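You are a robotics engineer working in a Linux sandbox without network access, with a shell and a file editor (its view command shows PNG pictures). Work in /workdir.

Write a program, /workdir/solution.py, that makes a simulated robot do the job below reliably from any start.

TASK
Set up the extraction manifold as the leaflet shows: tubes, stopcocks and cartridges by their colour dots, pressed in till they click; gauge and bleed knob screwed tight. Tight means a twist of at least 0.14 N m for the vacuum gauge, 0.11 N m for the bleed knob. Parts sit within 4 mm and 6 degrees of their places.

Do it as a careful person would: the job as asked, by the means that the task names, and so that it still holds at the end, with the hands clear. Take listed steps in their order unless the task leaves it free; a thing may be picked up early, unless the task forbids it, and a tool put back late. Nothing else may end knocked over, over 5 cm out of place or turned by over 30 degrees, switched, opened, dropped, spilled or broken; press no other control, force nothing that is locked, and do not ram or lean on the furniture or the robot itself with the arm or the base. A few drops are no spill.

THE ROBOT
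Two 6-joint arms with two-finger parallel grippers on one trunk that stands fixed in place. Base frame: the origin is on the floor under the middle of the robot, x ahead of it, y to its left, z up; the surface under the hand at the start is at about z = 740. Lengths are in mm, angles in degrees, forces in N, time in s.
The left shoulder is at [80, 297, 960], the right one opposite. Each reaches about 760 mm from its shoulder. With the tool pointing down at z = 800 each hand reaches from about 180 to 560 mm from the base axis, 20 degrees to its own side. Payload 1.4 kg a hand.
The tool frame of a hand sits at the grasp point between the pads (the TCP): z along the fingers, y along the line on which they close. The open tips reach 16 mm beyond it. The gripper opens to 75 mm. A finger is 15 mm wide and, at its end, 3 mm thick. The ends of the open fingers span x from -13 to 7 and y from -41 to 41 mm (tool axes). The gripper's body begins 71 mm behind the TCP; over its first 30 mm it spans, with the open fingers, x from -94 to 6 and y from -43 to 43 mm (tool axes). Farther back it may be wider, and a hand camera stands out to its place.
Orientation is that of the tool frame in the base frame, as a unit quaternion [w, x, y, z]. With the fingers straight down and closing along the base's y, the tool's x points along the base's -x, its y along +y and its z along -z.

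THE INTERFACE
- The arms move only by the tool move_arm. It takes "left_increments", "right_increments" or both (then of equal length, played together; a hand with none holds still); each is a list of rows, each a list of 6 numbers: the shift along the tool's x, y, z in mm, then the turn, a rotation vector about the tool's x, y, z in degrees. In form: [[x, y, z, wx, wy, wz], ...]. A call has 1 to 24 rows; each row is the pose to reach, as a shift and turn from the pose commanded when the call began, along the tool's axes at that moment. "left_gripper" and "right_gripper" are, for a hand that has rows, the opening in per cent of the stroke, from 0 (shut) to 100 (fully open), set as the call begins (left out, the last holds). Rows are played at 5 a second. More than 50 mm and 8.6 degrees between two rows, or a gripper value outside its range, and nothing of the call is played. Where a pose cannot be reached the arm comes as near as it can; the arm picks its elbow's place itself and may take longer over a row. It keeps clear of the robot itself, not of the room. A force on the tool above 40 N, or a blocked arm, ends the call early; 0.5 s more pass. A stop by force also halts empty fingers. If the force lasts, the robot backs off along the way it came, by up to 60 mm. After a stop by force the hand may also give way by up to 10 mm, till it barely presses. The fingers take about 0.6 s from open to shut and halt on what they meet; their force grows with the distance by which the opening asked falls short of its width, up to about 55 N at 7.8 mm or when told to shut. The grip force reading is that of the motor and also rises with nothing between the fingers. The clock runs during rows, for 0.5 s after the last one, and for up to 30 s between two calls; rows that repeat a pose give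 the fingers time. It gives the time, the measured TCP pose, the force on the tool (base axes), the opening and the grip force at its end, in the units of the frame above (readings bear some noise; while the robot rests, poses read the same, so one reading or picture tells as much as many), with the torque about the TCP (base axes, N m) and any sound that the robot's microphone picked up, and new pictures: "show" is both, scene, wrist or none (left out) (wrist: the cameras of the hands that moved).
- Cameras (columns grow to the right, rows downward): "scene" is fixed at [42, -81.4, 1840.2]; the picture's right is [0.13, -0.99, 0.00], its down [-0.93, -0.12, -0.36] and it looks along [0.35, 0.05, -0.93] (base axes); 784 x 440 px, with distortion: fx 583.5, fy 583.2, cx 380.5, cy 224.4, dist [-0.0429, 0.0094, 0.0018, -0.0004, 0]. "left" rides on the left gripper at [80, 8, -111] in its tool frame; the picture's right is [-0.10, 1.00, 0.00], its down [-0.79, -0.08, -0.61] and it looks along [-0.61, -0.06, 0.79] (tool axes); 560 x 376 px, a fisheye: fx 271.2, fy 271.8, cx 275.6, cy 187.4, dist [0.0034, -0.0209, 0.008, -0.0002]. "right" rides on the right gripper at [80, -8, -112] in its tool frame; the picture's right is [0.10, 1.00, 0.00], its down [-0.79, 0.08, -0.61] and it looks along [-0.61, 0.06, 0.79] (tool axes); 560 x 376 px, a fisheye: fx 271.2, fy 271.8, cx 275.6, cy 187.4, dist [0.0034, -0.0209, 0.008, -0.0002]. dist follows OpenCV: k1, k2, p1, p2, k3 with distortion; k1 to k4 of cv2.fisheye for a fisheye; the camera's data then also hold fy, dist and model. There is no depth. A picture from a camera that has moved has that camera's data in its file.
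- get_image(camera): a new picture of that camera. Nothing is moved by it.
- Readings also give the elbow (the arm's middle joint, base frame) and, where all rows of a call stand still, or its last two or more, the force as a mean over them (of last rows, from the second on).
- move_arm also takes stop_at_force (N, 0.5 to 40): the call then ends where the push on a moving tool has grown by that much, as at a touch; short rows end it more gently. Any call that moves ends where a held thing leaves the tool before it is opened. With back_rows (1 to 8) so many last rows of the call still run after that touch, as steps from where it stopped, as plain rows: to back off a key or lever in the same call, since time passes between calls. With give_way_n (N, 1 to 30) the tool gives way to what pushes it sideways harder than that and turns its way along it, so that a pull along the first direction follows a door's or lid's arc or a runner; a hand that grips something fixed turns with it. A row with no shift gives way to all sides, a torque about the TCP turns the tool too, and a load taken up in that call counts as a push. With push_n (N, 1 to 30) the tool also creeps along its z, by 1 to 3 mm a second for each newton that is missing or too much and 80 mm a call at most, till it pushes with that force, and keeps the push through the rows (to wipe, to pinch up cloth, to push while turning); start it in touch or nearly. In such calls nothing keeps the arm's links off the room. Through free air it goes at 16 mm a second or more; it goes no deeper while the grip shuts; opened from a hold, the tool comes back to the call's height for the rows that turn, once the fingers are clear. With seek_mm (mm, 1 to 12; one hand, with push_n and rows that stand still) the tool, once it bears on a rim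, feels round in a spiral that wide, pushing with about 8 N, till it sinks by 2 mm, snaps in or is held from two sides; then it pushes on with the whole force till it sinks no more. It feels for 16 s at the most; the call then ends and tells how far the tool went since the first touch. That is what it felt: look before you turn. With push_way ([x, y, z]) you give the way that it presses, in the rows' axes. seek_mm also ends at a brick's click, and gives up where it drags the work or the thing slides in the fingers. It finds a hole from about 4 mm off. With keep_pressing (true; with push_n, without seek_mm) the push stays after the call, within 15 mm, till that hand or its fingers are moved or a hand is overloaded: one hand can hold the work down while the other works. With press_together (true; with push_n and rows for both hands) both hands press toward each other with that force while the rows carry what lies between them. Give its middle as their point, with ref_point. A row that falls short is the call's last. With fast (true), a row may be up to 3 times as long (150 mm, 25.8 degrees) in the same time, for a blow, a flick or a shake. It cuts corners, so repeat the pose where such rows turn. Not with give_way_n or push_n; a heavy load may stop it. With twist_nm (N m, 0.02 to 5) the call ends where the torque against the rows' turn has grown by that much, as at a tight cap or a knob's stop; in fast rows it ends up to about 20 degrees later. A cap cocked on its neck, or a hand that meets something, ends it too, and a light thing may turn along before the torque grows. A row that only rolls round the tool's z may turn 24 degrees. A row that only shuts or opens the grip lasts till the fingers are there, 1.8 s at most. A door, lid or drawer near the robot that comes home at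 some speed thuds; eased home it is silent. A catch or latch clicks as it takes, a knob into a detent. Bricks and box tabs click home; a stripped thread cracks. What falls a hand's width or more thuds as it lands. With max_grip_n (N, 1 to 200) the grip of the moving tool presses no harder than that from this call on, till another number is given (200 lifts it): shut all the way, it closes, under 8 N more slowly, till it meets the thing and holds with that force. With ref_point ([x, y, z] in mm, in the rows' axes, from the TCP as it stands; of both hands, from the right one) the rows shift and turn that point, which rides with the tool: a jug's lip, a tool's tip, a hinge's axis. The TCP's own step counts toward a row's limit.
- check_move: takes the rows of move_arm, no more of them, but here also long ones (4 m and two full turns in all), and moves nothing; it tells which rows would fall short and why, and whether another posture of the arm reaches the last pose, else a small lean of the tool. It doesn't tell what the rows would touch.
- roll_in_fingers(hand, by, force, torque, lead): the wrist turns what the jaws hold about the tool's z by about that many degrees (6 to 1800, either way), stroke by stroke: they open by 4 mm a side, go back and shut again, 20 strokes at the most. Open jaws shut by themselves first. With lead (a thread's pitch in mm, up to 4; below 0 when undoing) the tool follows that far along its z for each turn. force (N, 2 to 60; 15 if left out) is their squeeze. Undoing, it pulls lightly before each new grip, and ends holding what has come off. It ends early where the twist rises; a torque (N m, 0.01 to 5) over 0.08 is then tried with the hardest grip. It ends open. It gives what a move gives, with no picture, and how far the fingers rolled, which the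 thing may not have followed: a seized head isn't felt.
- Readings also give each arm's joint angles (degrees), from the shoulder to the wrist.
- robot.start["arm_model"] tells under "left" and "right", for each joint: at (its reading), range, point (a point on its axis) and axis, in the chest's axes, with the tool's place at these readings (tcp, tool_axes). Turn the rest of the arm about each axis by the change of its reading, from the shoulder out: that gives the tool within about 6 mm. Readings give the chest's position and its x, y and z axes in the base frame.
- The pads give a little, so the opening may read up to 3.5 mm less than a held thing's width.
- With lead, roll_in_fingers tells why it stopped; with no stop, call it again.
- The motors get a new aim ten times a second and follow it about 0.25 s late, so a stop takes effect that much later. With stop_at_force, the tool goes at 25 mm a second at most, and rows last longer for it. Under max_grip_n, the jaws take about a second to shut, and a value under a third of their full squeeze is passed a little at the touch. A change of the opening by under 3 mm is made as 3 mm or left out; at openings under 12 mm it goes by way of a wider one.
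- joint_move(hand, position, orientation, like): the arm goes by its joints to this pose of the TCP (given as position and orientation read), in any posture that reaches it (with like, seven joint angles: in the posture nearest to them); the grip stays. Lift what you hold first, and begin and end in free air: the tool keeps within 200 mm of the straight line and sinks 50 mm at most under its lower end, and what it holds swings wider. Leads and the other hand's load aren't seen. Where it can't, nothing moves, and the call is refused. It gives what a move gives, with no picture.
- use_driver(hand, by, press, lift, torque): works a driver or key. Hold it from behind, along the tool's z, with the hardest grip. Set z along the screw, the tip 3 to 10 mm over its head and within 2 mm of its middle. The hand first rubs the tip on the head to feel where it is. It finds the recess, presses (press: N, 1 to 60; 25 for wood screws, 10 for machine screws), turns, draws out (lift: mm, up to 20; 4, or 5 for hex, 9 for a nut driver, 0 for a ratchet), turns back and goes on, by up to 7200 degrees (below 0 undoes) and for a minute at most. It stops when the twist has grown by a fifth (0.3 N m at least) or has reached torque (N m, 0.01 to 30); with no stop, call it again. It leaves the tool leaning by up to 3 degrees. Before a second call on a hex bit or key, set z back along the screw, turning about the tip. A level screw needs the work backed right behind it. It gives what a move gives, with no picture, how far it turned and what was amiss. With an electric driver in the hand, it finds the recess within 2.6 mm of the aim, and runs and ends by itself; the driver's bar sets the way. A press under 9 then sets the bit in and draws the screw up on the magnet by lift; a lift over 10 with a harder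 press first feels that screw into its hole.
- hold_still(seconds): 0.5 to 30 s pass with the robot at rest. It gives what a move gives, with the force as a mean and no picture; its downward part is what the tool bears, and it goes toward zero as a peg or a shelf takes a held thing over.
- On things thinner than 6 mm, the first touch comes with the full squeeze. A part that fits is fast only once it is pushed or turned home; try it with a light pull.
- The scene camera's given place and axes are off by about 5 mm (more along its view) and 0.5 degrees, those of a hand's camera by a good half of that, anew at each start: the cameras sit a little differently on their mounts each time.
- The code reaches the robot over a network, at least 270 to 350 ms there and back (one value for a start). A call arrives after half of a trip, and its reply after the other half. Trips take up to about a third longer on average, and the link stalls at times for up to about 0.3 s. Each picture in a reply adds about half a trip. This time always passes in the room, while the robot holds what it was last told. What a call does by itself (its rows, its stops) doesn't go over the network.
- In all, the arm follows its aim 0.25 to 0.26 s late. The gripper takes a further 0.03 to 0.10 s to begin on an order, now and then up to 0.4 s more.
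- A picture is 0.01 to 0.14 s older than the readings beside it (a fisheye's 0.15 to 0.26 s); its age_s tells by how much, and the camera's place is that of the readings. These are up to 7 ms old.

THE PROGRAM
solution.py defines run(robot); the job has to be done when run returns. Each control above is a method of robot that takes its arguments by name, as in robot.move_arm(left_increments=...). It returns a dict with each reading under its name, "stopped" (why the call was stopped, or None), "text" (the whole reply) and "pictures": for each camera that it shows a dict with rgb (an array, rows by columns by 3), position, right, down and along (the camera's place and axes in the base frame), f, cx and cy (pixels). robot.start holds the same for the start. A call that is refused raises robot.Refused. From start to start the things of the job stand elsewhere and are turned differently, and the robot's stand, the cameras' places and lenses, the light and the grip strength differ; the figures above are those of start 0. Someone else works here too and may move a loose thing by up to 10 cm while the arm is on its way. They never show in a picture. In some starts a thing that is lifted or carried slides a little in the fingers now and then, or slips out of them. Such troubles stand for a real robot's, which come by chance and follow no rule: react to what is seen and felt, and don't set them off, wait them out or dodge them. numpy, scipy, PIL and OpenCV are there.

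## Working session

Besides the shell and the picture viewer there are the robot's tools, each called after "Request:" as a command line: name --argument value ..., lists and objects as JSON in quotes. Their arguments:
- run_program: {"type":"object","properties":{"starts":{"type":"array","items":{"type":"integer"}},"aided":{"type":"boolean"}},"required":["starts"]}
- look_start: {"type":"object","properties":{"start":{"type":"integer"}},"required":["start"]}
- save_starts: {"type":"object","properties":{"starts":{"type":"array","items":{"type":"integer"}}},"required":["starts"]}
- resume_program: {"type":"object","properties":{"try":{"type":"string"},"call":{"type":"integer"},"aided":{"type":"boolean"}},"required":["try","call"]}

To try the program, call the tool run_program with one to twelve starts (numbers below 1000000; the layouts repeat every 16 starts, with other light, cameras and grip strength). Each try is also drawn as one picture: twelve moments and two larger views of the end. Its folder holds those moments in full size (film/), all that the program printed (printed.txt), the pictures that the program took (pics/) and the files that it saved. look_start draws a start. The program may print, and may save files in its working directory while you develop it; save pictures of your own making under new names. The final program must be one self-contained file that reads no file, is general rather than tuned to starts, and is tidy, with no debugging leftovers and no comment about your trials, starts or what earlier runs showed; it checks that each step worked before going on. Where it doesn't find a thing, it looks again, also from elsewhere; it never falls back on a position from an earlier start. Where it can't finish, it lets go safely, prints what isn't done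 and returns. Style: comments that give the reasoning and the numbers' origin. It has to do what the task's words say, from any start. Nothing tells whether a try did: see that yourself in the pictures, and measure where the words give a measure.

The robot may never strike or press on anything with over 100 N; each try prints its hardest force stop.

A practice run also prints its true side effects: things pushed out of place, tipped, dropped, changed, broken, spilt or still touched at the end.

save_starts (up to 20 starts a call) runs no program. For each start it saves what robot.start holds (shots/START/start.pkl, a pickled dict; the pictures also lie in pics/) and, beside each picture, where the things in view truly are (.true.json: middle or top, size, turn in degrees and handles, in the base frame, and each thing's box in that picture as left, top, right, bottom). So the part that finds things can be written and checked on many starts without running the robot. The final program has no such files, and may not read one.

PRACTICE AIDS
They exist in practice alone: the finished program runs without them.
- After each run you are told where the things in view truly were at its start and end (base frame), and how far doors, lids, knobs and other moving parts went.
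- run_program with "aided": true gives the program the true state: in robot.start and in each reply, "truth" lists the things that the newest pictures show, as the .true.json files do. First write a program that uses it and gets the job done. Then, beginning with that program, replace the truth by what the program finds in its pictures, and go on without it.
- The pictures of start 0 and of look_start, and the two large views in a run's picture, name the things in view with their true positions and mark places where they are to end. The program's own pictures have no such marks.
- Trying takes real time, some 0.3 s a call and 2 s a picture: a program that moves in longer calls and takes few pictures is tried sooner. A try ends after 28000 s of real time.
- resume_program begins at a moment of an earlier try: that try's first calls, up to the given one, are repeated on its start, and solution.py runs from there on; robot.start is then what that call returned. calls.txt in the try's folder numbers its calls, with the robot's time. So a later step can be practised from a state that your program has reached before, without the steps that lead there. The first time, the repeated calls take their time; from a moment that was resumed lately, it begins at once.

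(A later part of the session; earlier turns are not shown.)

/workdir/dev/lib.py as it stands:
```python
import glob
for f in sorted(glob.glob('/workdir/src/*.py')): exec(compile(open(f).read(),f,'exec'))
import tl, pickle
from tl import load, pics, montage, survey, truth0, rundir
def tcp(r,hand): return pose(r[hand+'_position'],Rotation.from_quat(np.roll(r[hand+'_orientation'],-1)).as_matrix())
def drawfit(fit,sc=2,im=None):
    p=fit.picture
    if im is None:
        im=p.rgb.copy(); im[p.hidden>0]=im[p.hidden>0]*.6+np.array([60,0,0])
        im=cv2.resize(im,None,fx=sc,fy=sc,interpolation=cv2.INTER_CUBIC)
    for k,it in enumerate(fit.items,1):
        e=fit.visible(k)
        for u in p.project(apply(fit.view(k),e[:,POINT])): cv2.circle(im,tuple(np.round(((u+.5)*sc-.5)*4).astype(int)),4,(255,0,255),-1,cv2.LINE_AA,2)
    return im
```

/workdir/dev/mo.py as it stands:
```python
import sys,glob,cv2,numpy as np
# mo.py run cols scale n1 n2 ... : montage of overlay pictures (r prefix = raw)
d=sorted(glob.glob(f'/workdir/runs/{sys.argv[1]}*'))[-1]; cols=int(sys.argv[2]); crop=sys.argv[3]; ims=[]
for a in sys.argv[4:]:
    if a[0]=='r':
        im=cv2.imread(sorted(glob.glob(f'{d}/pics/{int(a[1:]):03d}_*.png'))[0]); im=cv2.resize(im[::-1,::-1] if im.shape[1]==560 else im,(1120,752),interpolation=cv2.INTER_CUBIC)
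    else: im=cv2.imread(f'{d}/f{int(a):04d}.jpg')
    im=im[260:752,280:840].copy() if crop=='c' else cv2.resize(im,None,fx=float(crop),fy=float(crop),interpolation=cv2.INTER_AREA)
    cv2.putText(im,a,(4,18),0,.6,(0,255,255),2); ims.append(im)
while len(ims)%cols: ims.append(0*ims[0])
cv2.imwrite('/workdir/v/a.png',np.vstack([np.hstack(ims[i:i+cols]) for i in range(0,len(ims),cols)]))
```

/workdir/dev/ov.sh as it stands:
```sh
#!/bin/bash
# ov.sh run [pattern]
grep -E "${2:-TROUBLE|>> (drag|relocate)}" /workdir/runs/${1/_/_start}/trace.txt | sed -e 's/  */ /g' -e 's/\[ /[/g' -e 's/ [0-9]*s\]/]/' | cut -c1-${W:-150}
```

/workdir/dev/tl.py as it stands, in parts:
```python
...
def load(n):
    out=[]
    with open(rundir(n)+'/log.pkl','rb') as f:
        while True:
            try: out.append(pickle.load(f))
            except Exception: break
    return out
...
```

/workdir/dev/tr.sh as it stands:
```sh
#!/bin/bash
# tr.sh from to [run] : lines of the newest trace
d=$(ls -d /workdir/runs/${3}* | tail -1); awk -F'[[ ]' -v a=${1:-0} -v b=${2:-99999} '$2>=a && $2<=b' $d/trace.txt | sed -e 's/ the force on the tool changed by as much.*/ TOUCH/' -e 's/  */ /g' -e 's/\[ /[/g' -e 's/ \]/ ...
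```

View /workdir/v/a.png

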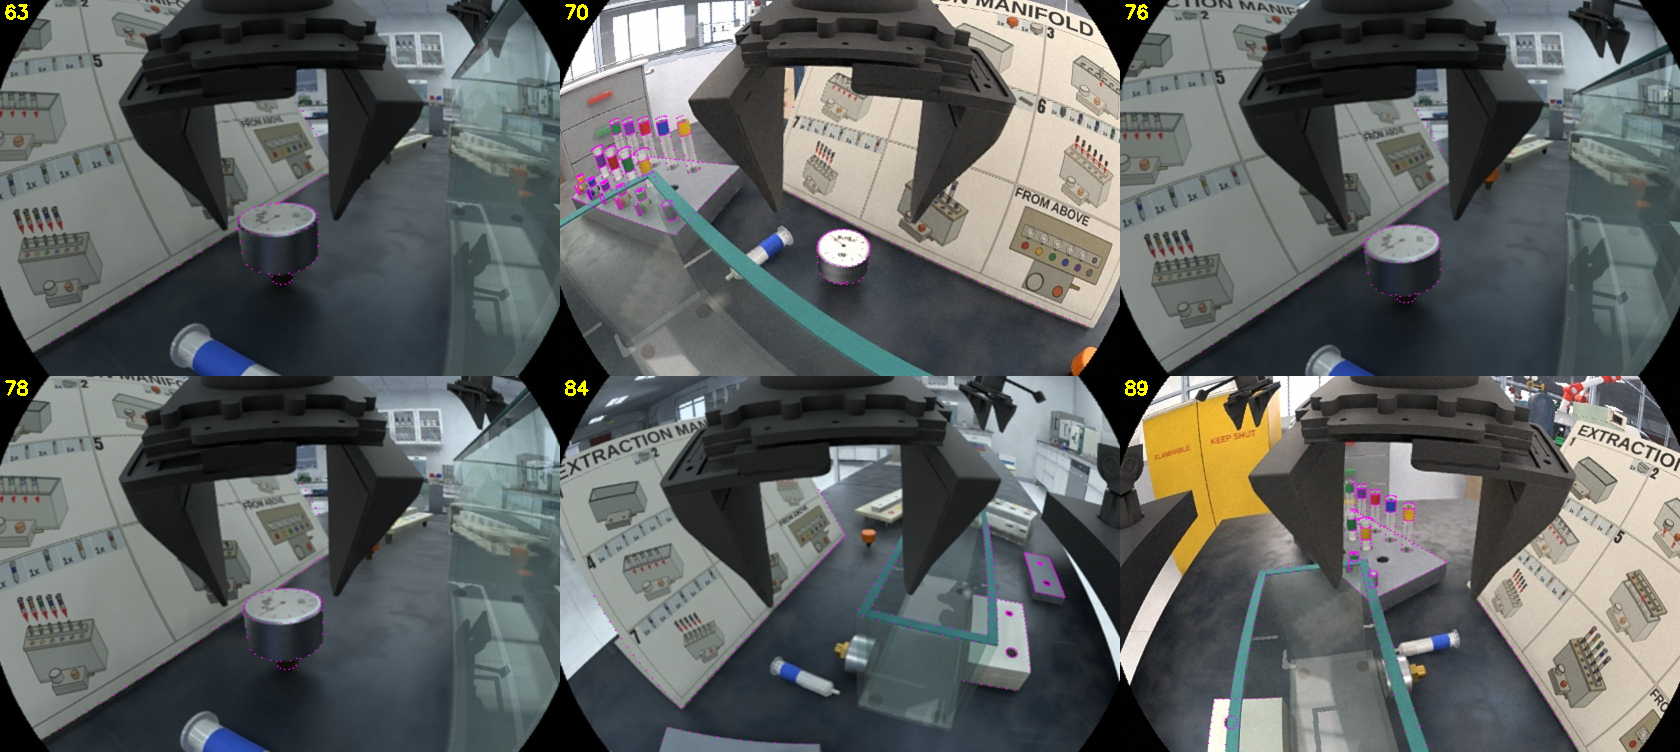

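```bash
cd /workdir/dev; python mo.py 023_start3 2 0.6 473 475; cp ../v/a.png ../v/b.png; grep -n -B1 -A3 -E "^ *(82) " ../runs/023_start5/calls.txt | cut -c1-300 | head; W=220 ./tr.sh 246 290 023_start8; python - <<'E'
from lib import *
for run,n in (('023_start5',82),('023_start3',470),('023_start8',253)):
    for i,name,kw,o in load(run+'*'):
        if i==n: print(run,[len(v) for k,v in kw.items() if 'incr' in k], o['text'][:900]); print()
E
```

```text
81-81 217.2 s move_arm
82:82 219.9 s move_arm
83-83 222.1 s move_arm
84-84 222.4 s get_image
85-85 228.7 s move_arm
[246 1247s] r 16 d [50.2 -71.3 -30.8] err [0.3 -0.1 1.5] 0.2 at [537.3 -359.8 879.4] F [-1.4 0.1 0.1] T [-1 -3 2] gap 21.1 {open: 22.0}
[247 1248s] look r d [1.5 -1.5 1.8 -0.2 -0.2 -0.1] sp [1.4 1. 0.6] rack:125/81 lid:73/96 stand:33/97
[248 1250s] r 3 d [1.4 -1.4 -7.2] err [-0.3 -0.5 1.1] 0.1 at [537.4 -360.3 870.] F [-0.2 0.2 0.6] T [2 -2 1] gap 21.1 
[249 1251s] r 2 d [-0.7 0. -10.8] err [-0.9 -0.4 -0.4] 0.2 at [536.7 -360.3 859.2] F [0. 0.9 0.3] T [-1 2 0] gap 21.1 
[250 1252s] look r d [-0.1 -0.5 -0.2 -0. -0. -0.] sp [1.4 1. 0.5] rack:115/74 lid:56/95 stand:32/97
[251 1255s] r 5 d [1.8 0.3 -16.8] err [0.6 -0.1 0.9] 0.1 at [538.3 -359.9 842.4] F [-1.5 0. 0.1] T [-1 4 1] gap 21.1 {stop_at_force: 6}
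[252 1257s] r 1 d [-0.1 0.3 -1.5] err [0.5 0.2 -0.6] 0.1 at [538.2 -359.6 840.9] F [2.2 0.3 1.3] T [2 5 6] gap 5.7 {max_grip_n: 200, open: 0.0}
[253 1260s] TROUBLE the rack slipped out
[254 1262s] r 2 d [0.6 -0.1 9.] err [0.6 -0.1 -0.3] 0.2 at [537.6 -360. 879.1] F [1.3 -0.8 0.3] T [-2 -2 -2] gap 0.0 
[254 1262s] >> relocate rack
[255 1265s] r 10 d [-29.1 6.9 191.9] err [1.1 -0.6 -2.1] 0.2 at [509.3 -353.7 1070.1] F [1.8 -0.6 1.] T [4 0 2] gap 0.0 
[256 1269s] r 21 d [-3. 3.9 -155.2] err [-1.3 0.7 1.8] 0.3 at [502.6 -349.1 915.8] F [-0.7 0.3 -0.4] T [0 -3 -2] gap 74.6 {open: 75.0}
[257 1270s] look r d [-0.6 -0. -0.1 0. 0. 0.] sp [0.8 1.3 0.4] lid:184/94 tank:131/100 leaflet:63/88
[257 1271s] scan rack 257 116/91@537,-363^1
[257 1271s] found rack in 257 124 0.91 [537.3 -363.2 740.2] [-0. -0. 1.] 174.4
[257 1271s] look r d [-0.3 0. -0.3 0. -0. -0.] sp [0.8 1.3 0.4] lid:184/94 rack:127/91 tank:130/99 leaflet:63/88
[257 1271s] >> seize rack@bench[537.6 -363.3 740.4] right lean20 tilt0 h97
[258 1277s] r 21 d [31.2 -12.4 -38.2] err [0.3 -0.1 0.5] 0.3 at [537.9 -362.1 877.9] F [-0.8 -0.8 -0.8] T [2 0 1] gap 21.8 {open: 22.0}
[259 1278s] look r d [-1.1 0.1 0.7 -0. -0. 0.2] sp [1.3 1. 0.6] rack:126/81 lid:73/95 stand:33/100
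[260 1280s] r 3 d [-0.1 2.8 -8.1] err [0.2 1.1 0.7] 0.3 at [537.8 -360.8 869.2] F [0.2 -0.4 0.5] T [1 -1 1] gap 21.8 
[261 1281s] r 2 d [-2.6 -1.3 -11.6] err [-2.4 -0.1 -1.7] 0.3 at [535.3 -362. 857.6] F [2.2 -0.3 0.1] T [4 2 1] gap 21.8 
[262 1282s] look r d [-0.4 -0.2 0.7 0. -0. 0.] sp [1.3 0.9 0.6] rack:113/73 lid:63/94 stand:30/94
[263 1284s] r 4 d [5.1 -0.1 -11.1] err [2.3 -0.9 3.9] 0.4 at [539.9 -362.5 845.2] F [0.3 0.3 0.6] T [0 2 1] gap 21.8 {stop_at_force: 6}
[264 1285s] r 1 d [0. -0.2 -0.4] err [2.3 -1.1 3.5] 0.4 at [539.9 -362.7 844.8] F [-2.1 -0.3 0.2] T [3 8 0] gap 5.7 {max_grip_n: 200, open: 0.0}
[265 1288s] r 4 d [-0.5 0. 26.9] err [-0.5 -0.1 -3.] 0.1 at [539.4 -362.8 871.7] F [-1.4 0.5 -2.2] T [1 -4 1] gap 5.7 
[265 1288s] >> put rack@tank[0. 0. 10.]
[266 1295s] r 13 d [-2.7 9.9 262.] err [-3.8 2.6 -5.7] 1.6 at [537.5 -353.1 1132.6] F [2.5 -0.9 0.1] T [2 7 3] gap 5.7 
[267 1303s] r 22 d [-0.1 182.7 -152.3] err [1.7 0.1 -0.8] 0.3 at [532.7 -170.3 981.4] F [3.9 1.4 -0.7] T [3 6 -2] gap 5.7 
[268 1304s] look r d [0.5 -1. 1.3 0.2 0.2 0.1] sp [0.7 1.4 0.4] lid:110/95 tank:48/100 tray:229/84 leaflet:19/86 HELD [-0.3 0.1 0.4 -0.1 0.3 -0.1] 114 0.75
[269 1306s] r 1 d [-2. 0.1 -0.6] err [-0.9 -0.8 -0.1] 0.3 at [530.3 -171.4 978.7] F [1.8 0.8 0.] T [1 1 -3] gap 5.7 
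[270 1308s] look r d [-0. -0.3 0. -0. 0. -0.] sp [0.7 1.3 0.4] lid:106/95 tank:51/98 tray:243/85 leaflet:18/78 HELD [-0.3 0.2 0.4 -0.1 0.3 -0.1] 113 0.74
[271 1311s] r 4 d [0.2 0.6 -4.4] err [-0.7 -0.4 1.5] 0.3 at [530.6 -171.1 973.8] F [4.1 1. -0.5] T [-1 1 -3] gap 5.7 {stop_at_force: 8}
[272 1313s] r 3 d [1.8 1.7 -2.4] err [1.1 1.3 1.7] 0.2 at [532.4 -169.4 971.4] F [1.3 -0.3 -1.2] T [1 -2 0] gap 5.7 {stop_at_force: 8}
[272 1313s] offset [1.2 1.2 116.6]
[273 1315s] r 2 d [-0.8 -1.9 -2.5] err [0.3 -0.6 -0.3] 0.2 at [531.5 -171.2 969.] F [2.6 0.7 -1.4] T [-1 1 0] gap 5.7 {stop_at_force: 8}
[273 1315s] offset [-0. -0.6 114.2]
[274 1322s] r 23 d [0.8 1.1 -101.6] err [0.2 1.4 -0.3] 0.3 at [531.5 -169.3 868.] F [2.5 0.5 -2.] T [-3 1 4] gap 5.7 {stop_at_force: 6}
[275 1326s] r 4 d [0.4 -0.4 -12.7] err [0.5 1. 4.5] 0.2 at [531.8 -169.7 855.3] F [-2.4 -0.7 -0.3] T [-12 4 0] gap 5.7 {stop_at_force: 6} stopped in row 4 (right hand): TOUCH
[275 1326s] offset [0.3 0.8 0.5]
[275 1326s] offset [0.3 0.8 0.5]
[275 1326s] >> release off [0.3 0.8 0.5] tilt 0.2
[276 1328s] r 1 d [2.8 1.2 0.2] err [3.3 2.2 0.2] 0.5 at [534.6 -168.5 855.4] F [0.8 0.4 0.4] T [1 4 1] gap 21.6 {open: 22.0}
[277 1332s] r 16 d [-3.1 -1. 127.4] err [-2. -2. -0.3] 0.3 at [532.6 -170.4 982.1] F [-3.5 -1.6 -1.3] T [1 -5 3] gap 21.6 
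[278 1333s] look r d [0.1 0.6 -1. -0.1 -0. -0.1] sp [0.6 0.9 0.4] rack:103/77 lid:106/95 tank:111/98 tray:239/85 leaflet:50/75
[278 1333s] CHECKPOINT fit_tube purple tube
[278 1333s] >> seize purple tube@tray[-63. 48. 4.] right lean60 tilt0 h93
[279 1337s] r 18 d [13. 365. -93.9] err [-0.8 -0.9 1.2] 0.1 at [545.5 193.4 882.9] F [-1.8 -1.7 -0.6] T [2 2 0] gap 24.7 {open: 25.0}
[280 1338s] look r d [-0. 0. -0. -0. -0. 0.] sp [2.5 2.3 1.8] 
[280 1338s] >> relocate tray
[281 1343s] r 23 d [64.5 -505.5 56.9] err [1.7 1.9 -1.1] 0.2 at [610.7 -308.8 944.2] F [3.4 0.7 0.3] T [-1 -1 -2] gap 24.7 
[282 1347s] r 23 d [-340.3 -252.7 30.] err [-0.9 -0.5 0.6] 0.4 at [275.9 -557.9 977.2] F [0.8 -0.3 0.] T [-3 0 2] gap 24.7 
[283 1348s] r 1 d [0. 0. -0.1] err [-0.1 -0.5 0.5] 0.4 at [275.9 -557.9 977.1] F [1.2 -0.8 0.4] T [-1 1 0] gap 24.7 
[284 1353s] l 23 d [195.6 -411.5 -58.1] err [-0.1 -3. -0.5] 0.1 at [475.8 161.7 916.2] F [-2.1 0.6 -1.] T [1 3 1] gap 74.9 {open: 75.0}
[285 1354s] l 3 d [-3.2 -16.1 -2.4] err [0. -1.2 -0.3] 0.3 at [473. 146. 913.7] F [-1.9 0.1 0.9] T [-2 4 -1] gap 74.9 {open: 75.0}
[286 1355s] look l d [0.1 -0.2 -0.1 -0. -0.1 -0.2] sp [0.9 0.8 0.4] rack:132/92 tank:125/85 tray:495/90 leaflet:27/66
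[286 1356s] scan tray 286 473/90@505,135^1
[286 1356s] found tray in 286 506 0.9 [505. 135.5 739.8] [0. -0. 1.] -90.0
[286 1356s] look l d [0.3 0.1 -0. -0. 0. -0.] sp [1. 0.8 0.5] rack:130/90 tank:127/86 tray:496/91 leaflet:27/66
[286 1356s] TROUBLE the tray was not seen where it had been
[286 1357s] >> seize purple tube@tray[-63. 48. 4.] right lean60 tilt0 h93
[287 1363s] l 23 d [-179.3 421.5 59.8] err [1.4 -0.2 -0.8] 0.3 at [289.9 551.1 974.6] F [-0.6 -0.8 -0.4] T [1 -4 -3] gap 74.9 
[288 1364s] l 3 d [-12.1 6.2 2.9] err [2.1 -0.6 0.7] 0.7 at [278.1 556.9 977.4] F [1. 0.9 0.3] T [0 1 -3] gap 74.9 
[289 1370s] r 23 d [325.2 219.8 -24.1] err [-1.1 -0.7 0.6] 0.2 at [595.7 -341.5 950.3] F [-2.6 -0.4 0.] T [0 -3 3] gap 24.7 {open: 25.0}
[290 1376s] r 23 d [-47.1 538.5 -61.8] err [0.9 -0.4 1.8] 0.2 at [547.7 193.3 884.2] F [-0.1 0.2 0.3] T [0 0 -2] gap 24.7 {open: 25.0}
023_start5 [23] time: 219.9
left_position: [487.2, -17.8, 955.0]
left_orientation: [0.284, 0.468, 0.823, -0.152]
left_wrist_force: [2.1, -1.0, -0.7]
left_ft_torque: [0.0, -0.03, 0.02]
left_finger_gap: 0.0
left_finger_force: 43.6
left_joint angles: [33.8, 36.1, 0.0, 67.5, 41.3, 75.6, -20.9]
left_elbow: [205.9, 202.1, 1173.0]
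right_position: [271.2, -559.4, 975.0]
right_orientation: [0.143, 0.403, 0.899, -0.091]
right_wrist_force: [-0.3, 0.2, -1.1]
right_ft_torque: [0.04, 0.0, 0.0]
right_finger_gap: 75.0
right_finger_force: 0.0
right_joint angles: [-49.5, 5.3, 0.0, 100.1, 55.3, 92.3, -1.6]
right_elbow: [89.1, -333.7, 1223.0]
left joints allow a turn about the tool's z of: [100.0, -140.0]
chest position: [-0.1, 0.1, 960.2]
chest axes: [[1.0, 0.0, 0.0], [0.0, 1.0, 0.0], [0.0, 0.0, 1.0]]
heard: thud
stopped in row 9 (left hand): the held thing left the tool; the commanded pose is now the measured one

023_start3 [4] time: 1120.4
left_position: [284.7, 567.3, 983.1]
left_orientation: [0.184, -0.413, 0.887, 0.093]
left_wrist_force: [-0.3, -1.1, 0.0]
left_ft_torque: [-0.03, 0.01, -0.01]
left_finger_gap: 36.7
left_finger_force: 0.1
left_joint angles: [-49.6, 4.4, 0.0, 99.9, 51.9, 90.9, 0.3]
left_elbow: [86.0, 331.2, 1222.8]
right_position: [528.5, -109.3, 934.1]
right_orientation: [-0.087, 0.715, 0.686, 0.107]
right_wrist_force: [-2.2, -1.5, -0.1]
right_ft_torque: [0.0, 0.01, 0.0]
right_finger_gap: 0.0
right_finger_force: 44.1
right_joint angles: [12.6, 47.3, 0.0, 52.7, 74.5, 75.1, 105.7]
right_elbow: [269.1, -253.0, 1139.0]
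right joints allow a turn about the tool's z of: [10.0, -40.0]
chest position: [-0.0, -0.2, 959.9]
chest axes: [[1.0, 0.0, 0.0], [0.0, 1.0, 0.0], [0.0, 0.0, 1.0]]
stopped in row 4 (right hand): the held thing left the tool; the commanded pose is now the measured one

023_start8 [4] time: 742.1
left_position: [289.0, 563.2, 978.5]
left_orientation: [0.186, -0.446, 0.872, 0.073]
left_wrist_force: [0.1, -0.5, -0.1]
left_ft_torque: [0.01, -0.01, 0.04]
left_finger_gap: 74.9
left_finger_force: 0.1
left_joint angles: [-49.8, 5.0, 0.0, 100.1, 51.8, 89.6, 4.6]
left_elbow: [88.0, 332.9, 1222.9]
right_position: [541.3, -365.8, 871.0]
right_orientation: [0.126, 0.717, 0.673, -0.129]
right_wrist_force: [-0.3, -0.3, 0.2]
right_ft_torque: [0.03, -0.03, 0.01]
right_finger_gap: 0.0
right_finger_force: 44.7
right_joint angles: [-5.7, 52.7, 0.0, 52.0, 74.1, 110.6, 87.7]
right_elbow: [288.9, -322.9, 1120.1]
right joints allow a turn about the tool's z of: [30.0, -40.0]
chest position: [0.1, -0.1, 959.9]
chest axes: [[1.0, 0.0, 0.0], [0.0, 1.0, 0.0], [0.0, 0.0, 1.0]]
stopped in row 4 (right hand): the held thing left the tool; the commanded pose is now the measured one
```

View /workdir/v/b.png

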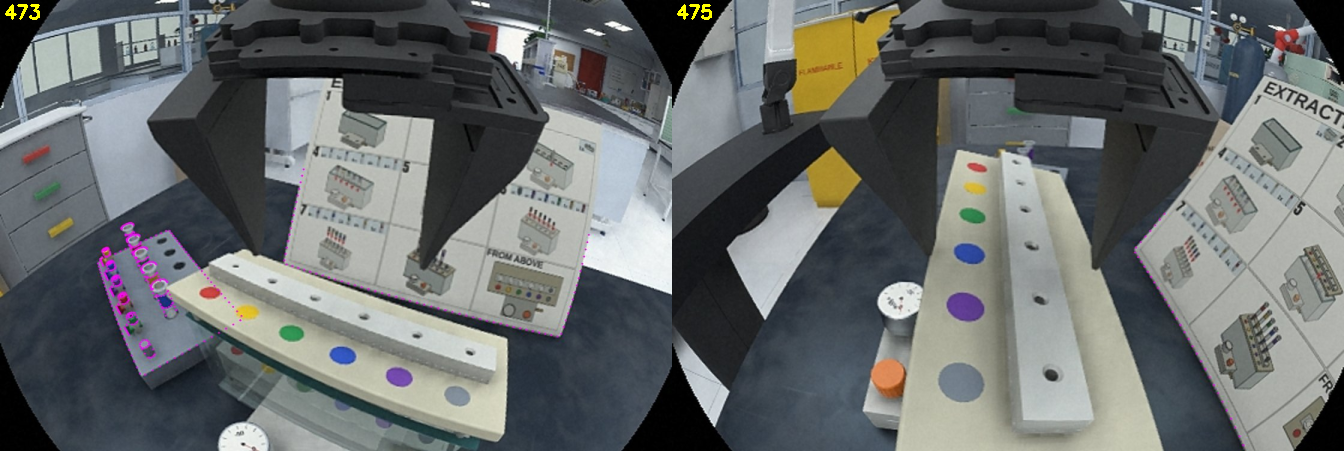

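```bash
cd /workdir/dev; cat lib.py | head -60; for r in 023_2 023_12 023_6 023_11; do echo == $r; W=170 ./ov.sh $r 'TROUBLE|scan (knob|gauge|rack)|found (knob|gauge|rack)|seize|look.*(knob|gauge):' | awk 'NR<=42'; done
```

```text
import glob
for f in sorted(glob.glob('/workdir/src/*.py')): exec(compile(open(f).read(),f,'exec'))
import tl, pickle
from tl import load, pics, montage, survey, truth0, rundir
def tcp(r,hand): return pose(r[hand+'_position'],Rotation.from_quat(np.roll(r[hand+'_orientation'],-1)).as_matrix())
def drawfit(fit,sc=2,im=None):
    p=fit.picture
    if im is None:
        im=p.rgb.copy(); im[p.hidden>0]=im[p.hidden>0]*.6+np.array([60,0,0])
        im=cv2.resize(im,None,fx=sc,fy=sc,interpolation=cv2.INTER_CUBIC)
    for k,it in enumerate(fit.items,1):
        e=fit.visible(k)
        for u in p.project(apply(fit.view(k),e[:,POINT])): cv2.circle(im,tuple(np.round(((u+.5)*sc-.5)*4).astype(int)),4,(255,0,255),-1,cv2.LINE_AA,2)
    return im
== 023_2
[46] found rack in 6 127 0.99 [395.8 -432.1 740. ] [0. 0. 1.] -85.6
[48] scan gauge 4 44/79@533,-276^1 17/56@593,-257^-0 11/51@405,-152^1
[52] scan gauge 52 48/87@534,-274^1
[52] found gauge in 52 53 0.87 [532.9 -275.4 740. ] [-0. -0. 1.] -0.0
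[52] look r d [0. -0.1 0.1 0. 0. 0. ] sp [1.6 1. 0.6] lid:114/89 tank:63/98 stand:36/100 leaflet:42/95 gauge:49/82
[52] scan knob 4 21/100@204,-373^1 16/63@218,-360^1 16/63@223,-378^1
[55] scan knob 55 26/100@204,-373^1 23/82@207,-393^1 22/74@212,-391^1
[55] found knob in 55 26 1.0 [204. -373.1 740. ] [-0. 0. 1.] 0.0
[55] look r d [0.1 -0.1 0.1 -0. -0. 0. ] sp [1.1 1.3 0.8] lid:193/97 rack:98/91 stand:41/100 knob:26/100
[58] >> seize gauge@bench[532.9 -276.1 740. ] right lean15 tilt0 h30
[66] scan gauge 66 42/82@534,-274^1 9/46@547,-226^0
[66] found gauge in 66 49 0.82 [533.6 -275.1 740. ] [-0. -0. 1.] -0.0
[66] look r d [-0. 0.1 0. 0. 0. -0. ] sp [1.4 0.9 0.6] lid:102/92 tank:68/99 stand:36/100 leaflet:41/95 gauge:50/83
[66] TROUBLE the gauge was not seen where it had been
[66] >> seize gauge@bench[533.7 -275.2 739.9] right lean15 tilt0 h30
[70] look r d [-1. -0.2 0.4 -0.1 0.1 0.2] sp [1.2 1.3 0.6] rack:87/73 lid:93/99 gauge:36/62
[72] look r d [-0.6 -0.7 0.8 0. -0.1 -0.1] sp [1.1 1.3 0.6] rack:84/76 leaflet:20/71 gauge:41/67
[131] >> seize knob@bench[204.8 -372.8 740. ] right lean-5 tilt0 h22
[140] scan knob 140 27/86@205,-393^1 26/100@206,-373^1 20/72@201,-392^1
[140] found knob in 140 30 0.86 [204.7 -392.9 743.3] [0.1 0.8 0.5] 84.0
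[140] look r d [-0. 0. 0. -0. -0. 0.] sp [1. 1.1 0.8] lid:194/98 rack:99/88 stand:40/100 knob:29/83
[140] TROUBLE the knob was not seen where it had been
[140] >> seize knob@bench[204.7 -392.9 743.3] right lean30 tilt10 h25
[148] scan knob 148 24/100@206,-373^1 23/79@209,-393^1 20/71@202,-392^1
[148] found knob in 148 24 1.0 [205.8 -373.4 740. ] [0. 0. 1.] -0.0
[148] look r d [-0.1 -0. -0. -0. 0. 0. ] sp [1. 1.1 0.7] lid:170/98 rack:106/88 stand:37/100 knob:24/100
[148] TROUBLE the knob was not seen where it had been
[148] >> seize knob@bench[205.8 -373.4 740. ] right lean-5 tilt0 h22
[155] scan knob 155 27/86@205,-393^1 26/100@206,-374^1 24/76@214,-391^1
[155] found knob in 155 30 0.86 [205. -393.1 743.3] [0.1 0.8 0.5] 82.9
[155] look r d [-0. -0. 0. -0. -0. 0.] sp [1. 1.1 0.7] lid:194/98 rack:97/88 stand:40/100 knob:30/86
[155] TROUBLE the knob was not seen where it had been
[155] >> seize knob@bench[205.2 -393.1 743.3] right lean35 tilt10 h25
[164] scan knob 164 24/100@206,-374^1 23/79@210,-393^1 22/75@205,-393^1
[164] found knob in 164 24 1.0 [206.3 -373.7 740. ] [-0. 0. 1.] 0.0
[164] look r d [-0. -0. -0. 0. 0. 0.] sp [1. 1.1 0.7] lid:169/97 rack:105/88 stand:37/100 knob:24/100
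[164] TROUBLE the knob was not seen where it had been
[164] >> seize knob@bench[206.3 -373.7 740. ] right lean-10 tilt0 h22
[170] scan knob 170 26/85@208,-394^1 26/100@207,-374^1 22/74@215,-392^1
[170] found knob in 170 29 0.85 [207.9 -393.4 743.3] [-0. 0.8 0.5] 92.0
[170] look r d [0.1 0.1 -0. -0. -0. -0. ] sp [1. 1.1 0.7] lid:193/97 rack:97/91 stand:42/100 knob:29/85
[170] TROUBLE the knob was not seen where it had been
== 023_12
[46] found rack in 12 140 0.98 [427.7 -386.1 740. ] [0. 0. 1.] -82.5
[53] scan gauge 4 50/95@266,-456^1 19/55@298,-471^0 12/54@273,-459^-1
[57] scan gauge 57 47/85@265,-457^1 8/45@292,-500^0
[57] found gauge in 57 52 0.85 [264.9 -456.7 740. ] [0. 0. 1.] -0.0
[57] look r d [0.1 -0. 0. 0. 0. -0. ] sp [1.2 1.5 0.9] rack:102/77 gauge:51/84
[57] scan knob 4 34/81@282,-391^-1 24/96@276,-391^1 24/80@293,-382^1
[61] scan knob 61 36/82@282,-391^-1 19/68@297,-391^0 17/69@273,-393^1
[61] found knob in 61 41 0.82 [281.7 -391.5 768. ] [0. 0. -1.] 180.0
[61] look r d [-0.1 0.1 0.1 0. 0. 0. ] sp [1.4 1.1 0.9] tank:67/88 rack:71/76 stand:78/100 knob:39/78
[64] >> seize gauge@bench[264.7 -457.1 740. ] right lean25 tilt0 h30
[67] look r d [-0.2 1.5 0.8 -0.1 -0.1 0.1] sp [1. 1.5 0.8] rack:81/80 gauge:54/84
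[69] look r d [-0.1 0.9 0.2 -0.1 -0.1 -0. ] sp [1. 1.5 0.7] rack:77/79 gauge:45/73
[120] >> seize knob@bench[281.4 -391.6 768. ] right lean140 tilt0 h18
[128] scan knob 128 43/92@311,-484^-1 16/86@312,-493^1 15/78@317,-490^1
[128] found knob in 128 45 0.92 [311.2 -483.8 768. ] [0. 0. -1.] 180.0
[128] look r d [0.1 -0. 0. -0. -0. 0. ] sp [0.8 1.1 0.5] lid:96/97 rack:76/84 tank:36/95 stand:44/90 knob:45/92
[128] TROUBLE the knob was not seen where it had been
[128] >> seize knob@bench[311.1 -483.9 768. ] right lean140 tilt0 h18
[132] scan knob 132 37/82@311,-484^-1 19/70@324,-493^0 16/63@321,-496^0
[132] found knob in 132 42 0.82 [310.7 -484.2 768. ] [0. -0. -1.] -180.0
[132] look r d [0.1 -0. 0.1 0. -0. 0. ] sp [1. 1.3 0.6] lid:71/80 rack:85/82 leaflet:11/65 stand:19/90 knob:41/80
[132] TROUBLE the knob was not seen where it had been
[132] >> seize knob@bench[310.6 -484.1 768. ] right lean140 tilt0 h18
[153] >> seize knob@bench[269.5 -3.2 753. ] left lean50 tilt0 h22
[160] look l d [-0.8 -1.1 -1.6 0.3 -0.2 -0.2] sp [1.2 1.1 1.4] tank:56/100 knob:21/55
[167] scan knob 167 21/73@298,37^0 16/65@302,18^1 13/65@301,25^1
[167] found knob in 167 27 0.73 [297.5 37.9 753. ] [-0.6 -0.8 0. ] -144.1
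[167] look r d [0. -0.2 -0.1 -0. 0. -0. ] sp [0.8 0.9 0.5] tray:219/77 tank:72/85 lid:39/100 leaflet:21/100 knob:27/73
[167] TROUBLE the knob was not seen where it had been
[167] >> seize knob@bench[297. 38.1 753. ] left lean65 tilt0 h22
[174] look l d [2.4 5.2 1.9 0.3 -0.3 -0.9] sp [1. 0.9 0.9] tank:51/98 stand:28/100 knob:22/59
[177] scan knob 177 37/100@277,2^0 35/95@277,1^0 12/58@296,2^0
[177] found knob in 177 37 1.0 [276.7 2.1 753. ] [0.4 0.9 0. ] 62.7
[177] look l d [-0. -0.1 -0. 0. 0. 0. ] sp [0.9 0.8 0.5] lid:69/74 tank:45/80 tray:149/90 stand:77/99 leaflet:17/71 knob:37/100
[177] TROUBLE the knob was not seen where it had been
[177] >> seize knob@bench[276.7 2.1 753. ] left lean50 tilt0 h22
[180] look l d [0.7 0.4 -0.1 -0. -0.2 0. ] sp [0.8 0.8 1. ] tank:56/100 tray:54/93 knob:25/66
[182] look l d [-0.3 0.2 -0.3 -0. 0. -0. ] sp [0.8 0.8 0.9] tank:52/93 tray:46/94 knob:24/62
[190] scan knob 190 23/76@296,39^0 15/62@303,19^1 14/61@300,36^0
[190] found knob in 190 28 0.76 [296.6 39.2 753. ] [-0.5 -0.9 0. ] -124.3
[190] look r d [0. 0.1 0.1 0. 0. -0. ] sp [0.8 0.8 0.5] tray:216/77 tank:75/83 lid:37/95 leaflet:21/95 knob:27/75
[190] TROUBLE the knob was not seen where it had been
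== 023_6
[45] found rack in 11 148 0.98 [425.3 -447.6 740. ] [0. -0. 1.] -96.5
[48] scan gauge 3 28/63@251,-368^0 15/62@521,-562^1 10/46@262,-380^-0
[48] scan gauge 5 25/73@251,-367^-0 22/68@252,-368^-0 18/60@553,-604^1
[48] scan gauge 7 15/62@451,-375^-0 10/80@449,-372^-0 6/55@403,-245^-0
[48] scan gauge 11 22/58@664,-205^1 11/52@685,-174^0 9/53@700,-182^0
[48] scan gauge 13 7/57@646,-544^1 6/55@707,-139^-0
[48] scan gauge 15 13/54@681,-251^0 13/59@557,-612^1 5/56@667,-475^-1
[48] scan gauge 17 14/61@691,-175^0 13/50@663,-211^1 10/50@797,-284^-0
[48] scan gauge 19 13/59@696,-178^0 11/58@679,-255^0 9/47@685,-439^1
[48] scan gauge 21 11/48@667,-199^1
[48] scan gauge 25 10/52@534,461^-0 10/75@511,461^0 9/68@517,62^1
[48] scan gauge 27 7/69@456,28^1
[48] scan gauge 29 13/67@281,-246^1 5/52@260,-202^0 3/45@270,-222^0
[48] scan gauge 31 9/53@255,-221^-0 5/46@270,-217^-0
[48] scan gauge 35 16/60@524,46^1 14/56@574,18^0 8/48@579,21^-0
[48] scan gauge 39 28/64@756,610^1 10/52@774,650^0
[48] scan gauge 41 15/52@773,507^1
[48] scan gauge 43 32/79@252,-370^-0 29/75@251,-372^-0 23/70@250,-375^0
[52] scan gauge 52 29/64@251,-367^0 9/49@219,-374^1
[56] scan gauge 56 13/54@249,-374^-0
[56] TROUBLE no hand can look there
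== 023_11
[48] scan rack 48 106/80@574,-341^1
[50] scan rack 50 109/88@573,-342^1
[50] TROUBLE the rack is not to be seen
```

```bash
cd /workdir/dev; ls ../runs/023_start12/f01[2-9]*.jpg | sed 's/.*f0//' | tr '\n' ' '; W=200 ./tr.sh 128 160 023_start12; python mo.py 023_start12 4 c 130 134 160 167 174 177 180 190; cp ../v/a.png ../v/b.png; python mo.py 023_start6 3 0.5 r43 52 56;
```

```text
125.jpg 128.jpg 130.jpg 132.jpg 134.jpg 136.jpg 144.jpg 146.jpg 160.jpg 167.jpg 174.jpg 177.jpg 180.jpg 182.jpg 190.jpg 197.jpg [128 685s] look r d [0.7 0.1 -0.2 -0. -0.1 0.2] sp [0.8 1.1 0.6] lid:96/97 rack:76/84 tank:37/95 stand:44/90
[128 686s] scan knob 128 43/92@311,-484^-1 16/86@312,-493^1 15/78@317,-490^1
[128 686s] found knob in 128 45 0.92 [311.2 -483.8 768.] [0. 0. -1.] 180.0
[128 686s] look r d [0.1 -0. 0. -0. -0. 0.] sp [0.8 1.1 0.5] lid:96/97 rack:76/84 tank:36/95 stand:44/90 knob:45/92
[128 686s] TROUBLE the knob was not seen where it had been
[128 690s] >> seize knob@bench[311.1 -483.9 768.] right lean140 tilt0 h18
[129 701s] r 19 d [43.7 -135.7 -61.7] err [0.2 -0.1 1.5] 0.4 at [310.1 -490.9 795.7] F [-0.5 2.2 1.] T [-1 -1 1] gap 41.6 {open: 42.0}
[130 702s] look r d [0.4 -0.8 2.7 0.2 -0.1 -0.1] sp [0.9 1.3 1.] rack:57/72
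[130 702s] >> relocate knob
[131 710s] r 20 d [-21.8 30.8 63.3] err [0.2 -0.2 0.1] 0.4 at [283.4 -464.1 854.2] F [1.1 0. 0.2] T [2 -3 0] gap 74.6 {open: 75.0}
[132 711s] look r d [0.5 -0.3 0.5 -0. 0. 0.2] sp [1. 1.3 0.7] lid:71/80 rack:85/82 leaflet:11/65 stand:20/95
[132 711s] scan knob 132 37/82@311,-484^-1 19/70@324,-493^0 16/63@321,-496^0
[132 711s] found knob in 132 42 0.82 [310.7 -484.2 768.] [0. -0. -1.] -180.0
[132 711s] look r d [0.1 -0. 0.1 0. -0. 0.] sp [1. 1.3 0.6] lid:71/80 rack:85/82 leaflet:11/65 stand:19/90 knob:41/80
[132 711s] TROUBLE the knob was not seen where it had been
[132 716s] >> seize knob@bench[310.6 -484.1 768.] right lean140 tilt0 h18
[133 725s] r 20 d [21.7 -31.9 -63.3] err [0.4 0.4 -0.3] 0.5 at [309.8 -490.7 793.9] F [-0.6 0.9 -0.3] T [-1 0 -3] gap 41.6 {open: 42.0}
[134 726s] look r d [-0.2 -0.3 0.8 0. 0. -0.] sp [0.9 1.3 1.] rack:60/76
[135 728s] r 3 d [-0.3 -0.6 -15.8] err [0.1 0.3 1.1] 0.5 at [309.5 -490.8 777.6] F [-0.1 1.4 0.5] T [4 1 -4] gap 41.6 
[136 730s] look r d [0.2 0.2 0.1 -0. 0. -0.] sp [0.9 1.3 0.9] rack:55/71
[137 732s] r 5 d [-0.7 -2. -17.1] err [-0.8 -1.2 2.] 0.2 at [308.6 -492.3 760.5] F [-1.5 2.2 2.1] T [-25 -1 -10] gap 41.6 {stop_at_force: 6}
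[138 734s] r 1 d [0.6 0.8 0.6] err [-0.2 -0.4 2.6] 0.2 at [309.2 -491.5 761.] F [1.1 -1.7 5.3] T [-44 14 9] gap 24.2 {max_grip_n: 200, open: 0.0}
[139 738s] r 4 d [1. -0.1 25.7] err [1.2 -0.4 -4.4] 0.4 at [310.3 -491.9 786.5] F [0.3 0.5 -0.7] T [-1 -6 4] gap 24.2 
[139 738s] >> put knob@bench[269.5 -3.2 753.]
[140 744s] r 6 d [-34.1 26.8 66.9] err [-0.4 0.8 -2.6] 0.0 at [276.5 -465.5 853.9] F [0.4 -1.2 -0.5] T [-3 0 -4] gap 24.2 
[141 754s] r 23 d [92.8 313.9 47.3] err [-0.6 -0.2 -2.3] 0.5 at [370.4 -169.9 896.4] F [1. -0.1 -0.3] T [2 1 0] gap 24.2 
[142 761s] r 15 d [-107.7 174.9 76.9] err [0.2 -0.6 -2.2] 0.4 at [273.4 2.7 969.3] F [1.6 0.2 -0.4] T [1 4 -3] gap 24.2 
[143 767s] r 10 d [-1.4 0.7 -179.1] err [-1.1 -0.6 0.4] 0.3 at [272.1 2.7 791.9] F [0. 0. 1.1] T [-4 2 1] gap 24.2 
[144 769s] look r d [2.4 -0.6 1.3 -0.3 0.1 -0.1] sp [0.7 1.1 1.] tray:216/86 tank:12/80 leaflet:22/79 HELD [-0.5 -0.1 0.1 -0. 0.7 -0.] 19 0.4
[145 773s] r 5 d [0.5 2. -16.8] err [0.2 0.6 -0.7] 0.2 at [273.3 3.8 772.1] F [0.3 0. 0.7] T [-4 1 0] gap 24.2 
[146 774s] look r d [0.2 -0.8 -0.2 0.1 -0. 0.] sp [0.8 1.1 1.] tray:186/82 leaflet:17/77 HELD [-0.7 -0.2 0.1 -0.2 0.5 -0.] 19 0.4
[147 778s] r 4 d [-1.9 -0.2 -7.2] err [-0.5 -0.5 -1.3] 0.5 at [272.5 2.9 764.9] F [0.6 -0.1 0.3] T [-1 0 2] gap 24.2 {stop_at_force: 8}
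[148 780s] r 1 d [0.3 1.4 0.2] err [-0.2 0.9 1.4] 0.3 at [272.9 4.2 765.1] F [-0.6 -1. 0.8] T [4 0 1] gap 24.2 {stop_at_force: 8}
[148 780s] offset [-0.2 0.9 4.4]
[149 782s] r 2 d [0.1 -1. -2.3] err [-0.1 -0.1 -0.3] 0.3 at [272.9 3.1 762.9] F [0.2 -0.5 1.] T [-1 2 4] gap 24.2 {stop_at_force: 8}
[149 782s] offset [-0.1 -0.2 2.2]
[150 785s] r 4 d [3.1 2.9 -2.3] err [3. 2.7 3.9] 1.5 at [276.2 6.3 760.3] F [-0.3 0.1 3.4] T [-3 0 -5] gap 24.2 {stop_at_force: 6}
[150 785s] offset [3.3 3.2 -0.6]
[150 785s] offset [3.3 3.2 -0.6]
[150 785s] >> release off [3.3 3.2 -0.6] tilt 1.5
[151 788s] r 1 d [2.4 0.2 0.8] err [2.4 0.2 0.8] 0.5 at [278.5 6.6 761.] F [-0.5 0.1 0.1] T [0 0 0] gap 24.2 
[152 790s] r 1 d [-1. 0.4 -0.1] err [1.4 0.6 0.7] 0.4 at [277.6 7. 760.9] F [0.3 -1. -0.4] T [-4 1 -3] gap 42.4 {open: 42.0}
[153 791s] r 4 d [0.4 -0.9 28.6] err [0.2 -0.5 -1.5] 0.1 at [277.7 6.5 789.3] F [-0.7 0.2 -0.3] T [1 -3 1] gap 42.4 
[153 792s] >> seize knob@bench[269.5 -3.2 753.] left lean50 tilt0 h22
[154 796s] r 10 d [0.3 -2.5 177.8] err [-0.6 -0.6 -1.8] 0.5 at [277.1 6. 967.5] F [0.7 0.7 0.3] T [0 -1 1] gap 42.4 
[155 803s] r 23 d [75.3 -524.4 0.9] err [0.3 0. 1.2] 0.3 at [336.4 -504.5 973.6] F [-1. 0.6 -0.7] T [-1 -3 1] gap 42.4 
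[156 806s] r 7 d [-61. -55.9 3.3] err [0.2 0.4 0.7] 0.3 at [276.2 -557.1 977.4] F [-0.4 0.9 -0.8] T [-1 1 0] gap 42.4 
[157 814s] l 23 d [58.3 -506.9 -135.7] err [2.1 0.1 0.7] 0.3 at [327.3 60.6 840.5] F [-0.3 1.1 0.9] T [0 -2 4] gap 74.9 
[158 817s] l 6 d [-44.2 -40.7 -9.2] err [0.1 0.4 1.6] 0.5 at [283.1 20.8 830.8] F [0.3 -0.4 0.1] T [1 -2 -2] gap 74.9 
[159 819s] l 4 d [1.2 -0.8 -36.3] err [1. -0.4 0.6] 0.4 at [284. 19.9 794.9] F [1.8 0.2 0.1] T [2 2 2] gap 42.1 {open: 42.0}
[160 821s] look l d [-0.8 -1.1 -1.6 0.3 -0.2 -0.2] sp [1.2 1.1 1.4] tank:56/100 knob:21/55
[160 821s] >> relocate knobTraceback (most recent call last):
  File "/workdir/dev/mo.py", line 6, in <module>
    im=cv2.imread(sorted(glob.glob(f'{d}/pics/{int(a[1:]):03d}_*.png'))[0]); im=cv2.resize(im[::-1,::-1] if im.shape[1]==560 else im,(1120,752),interpolation=cv2.INTER_CUBIC)
                  ~~~~~~~~~~~~~~~~~~~~~~~~~~~~~~~~~~~~~~~~~~~~~~~~~~~~~^^^
IndexError: list index out of range
```

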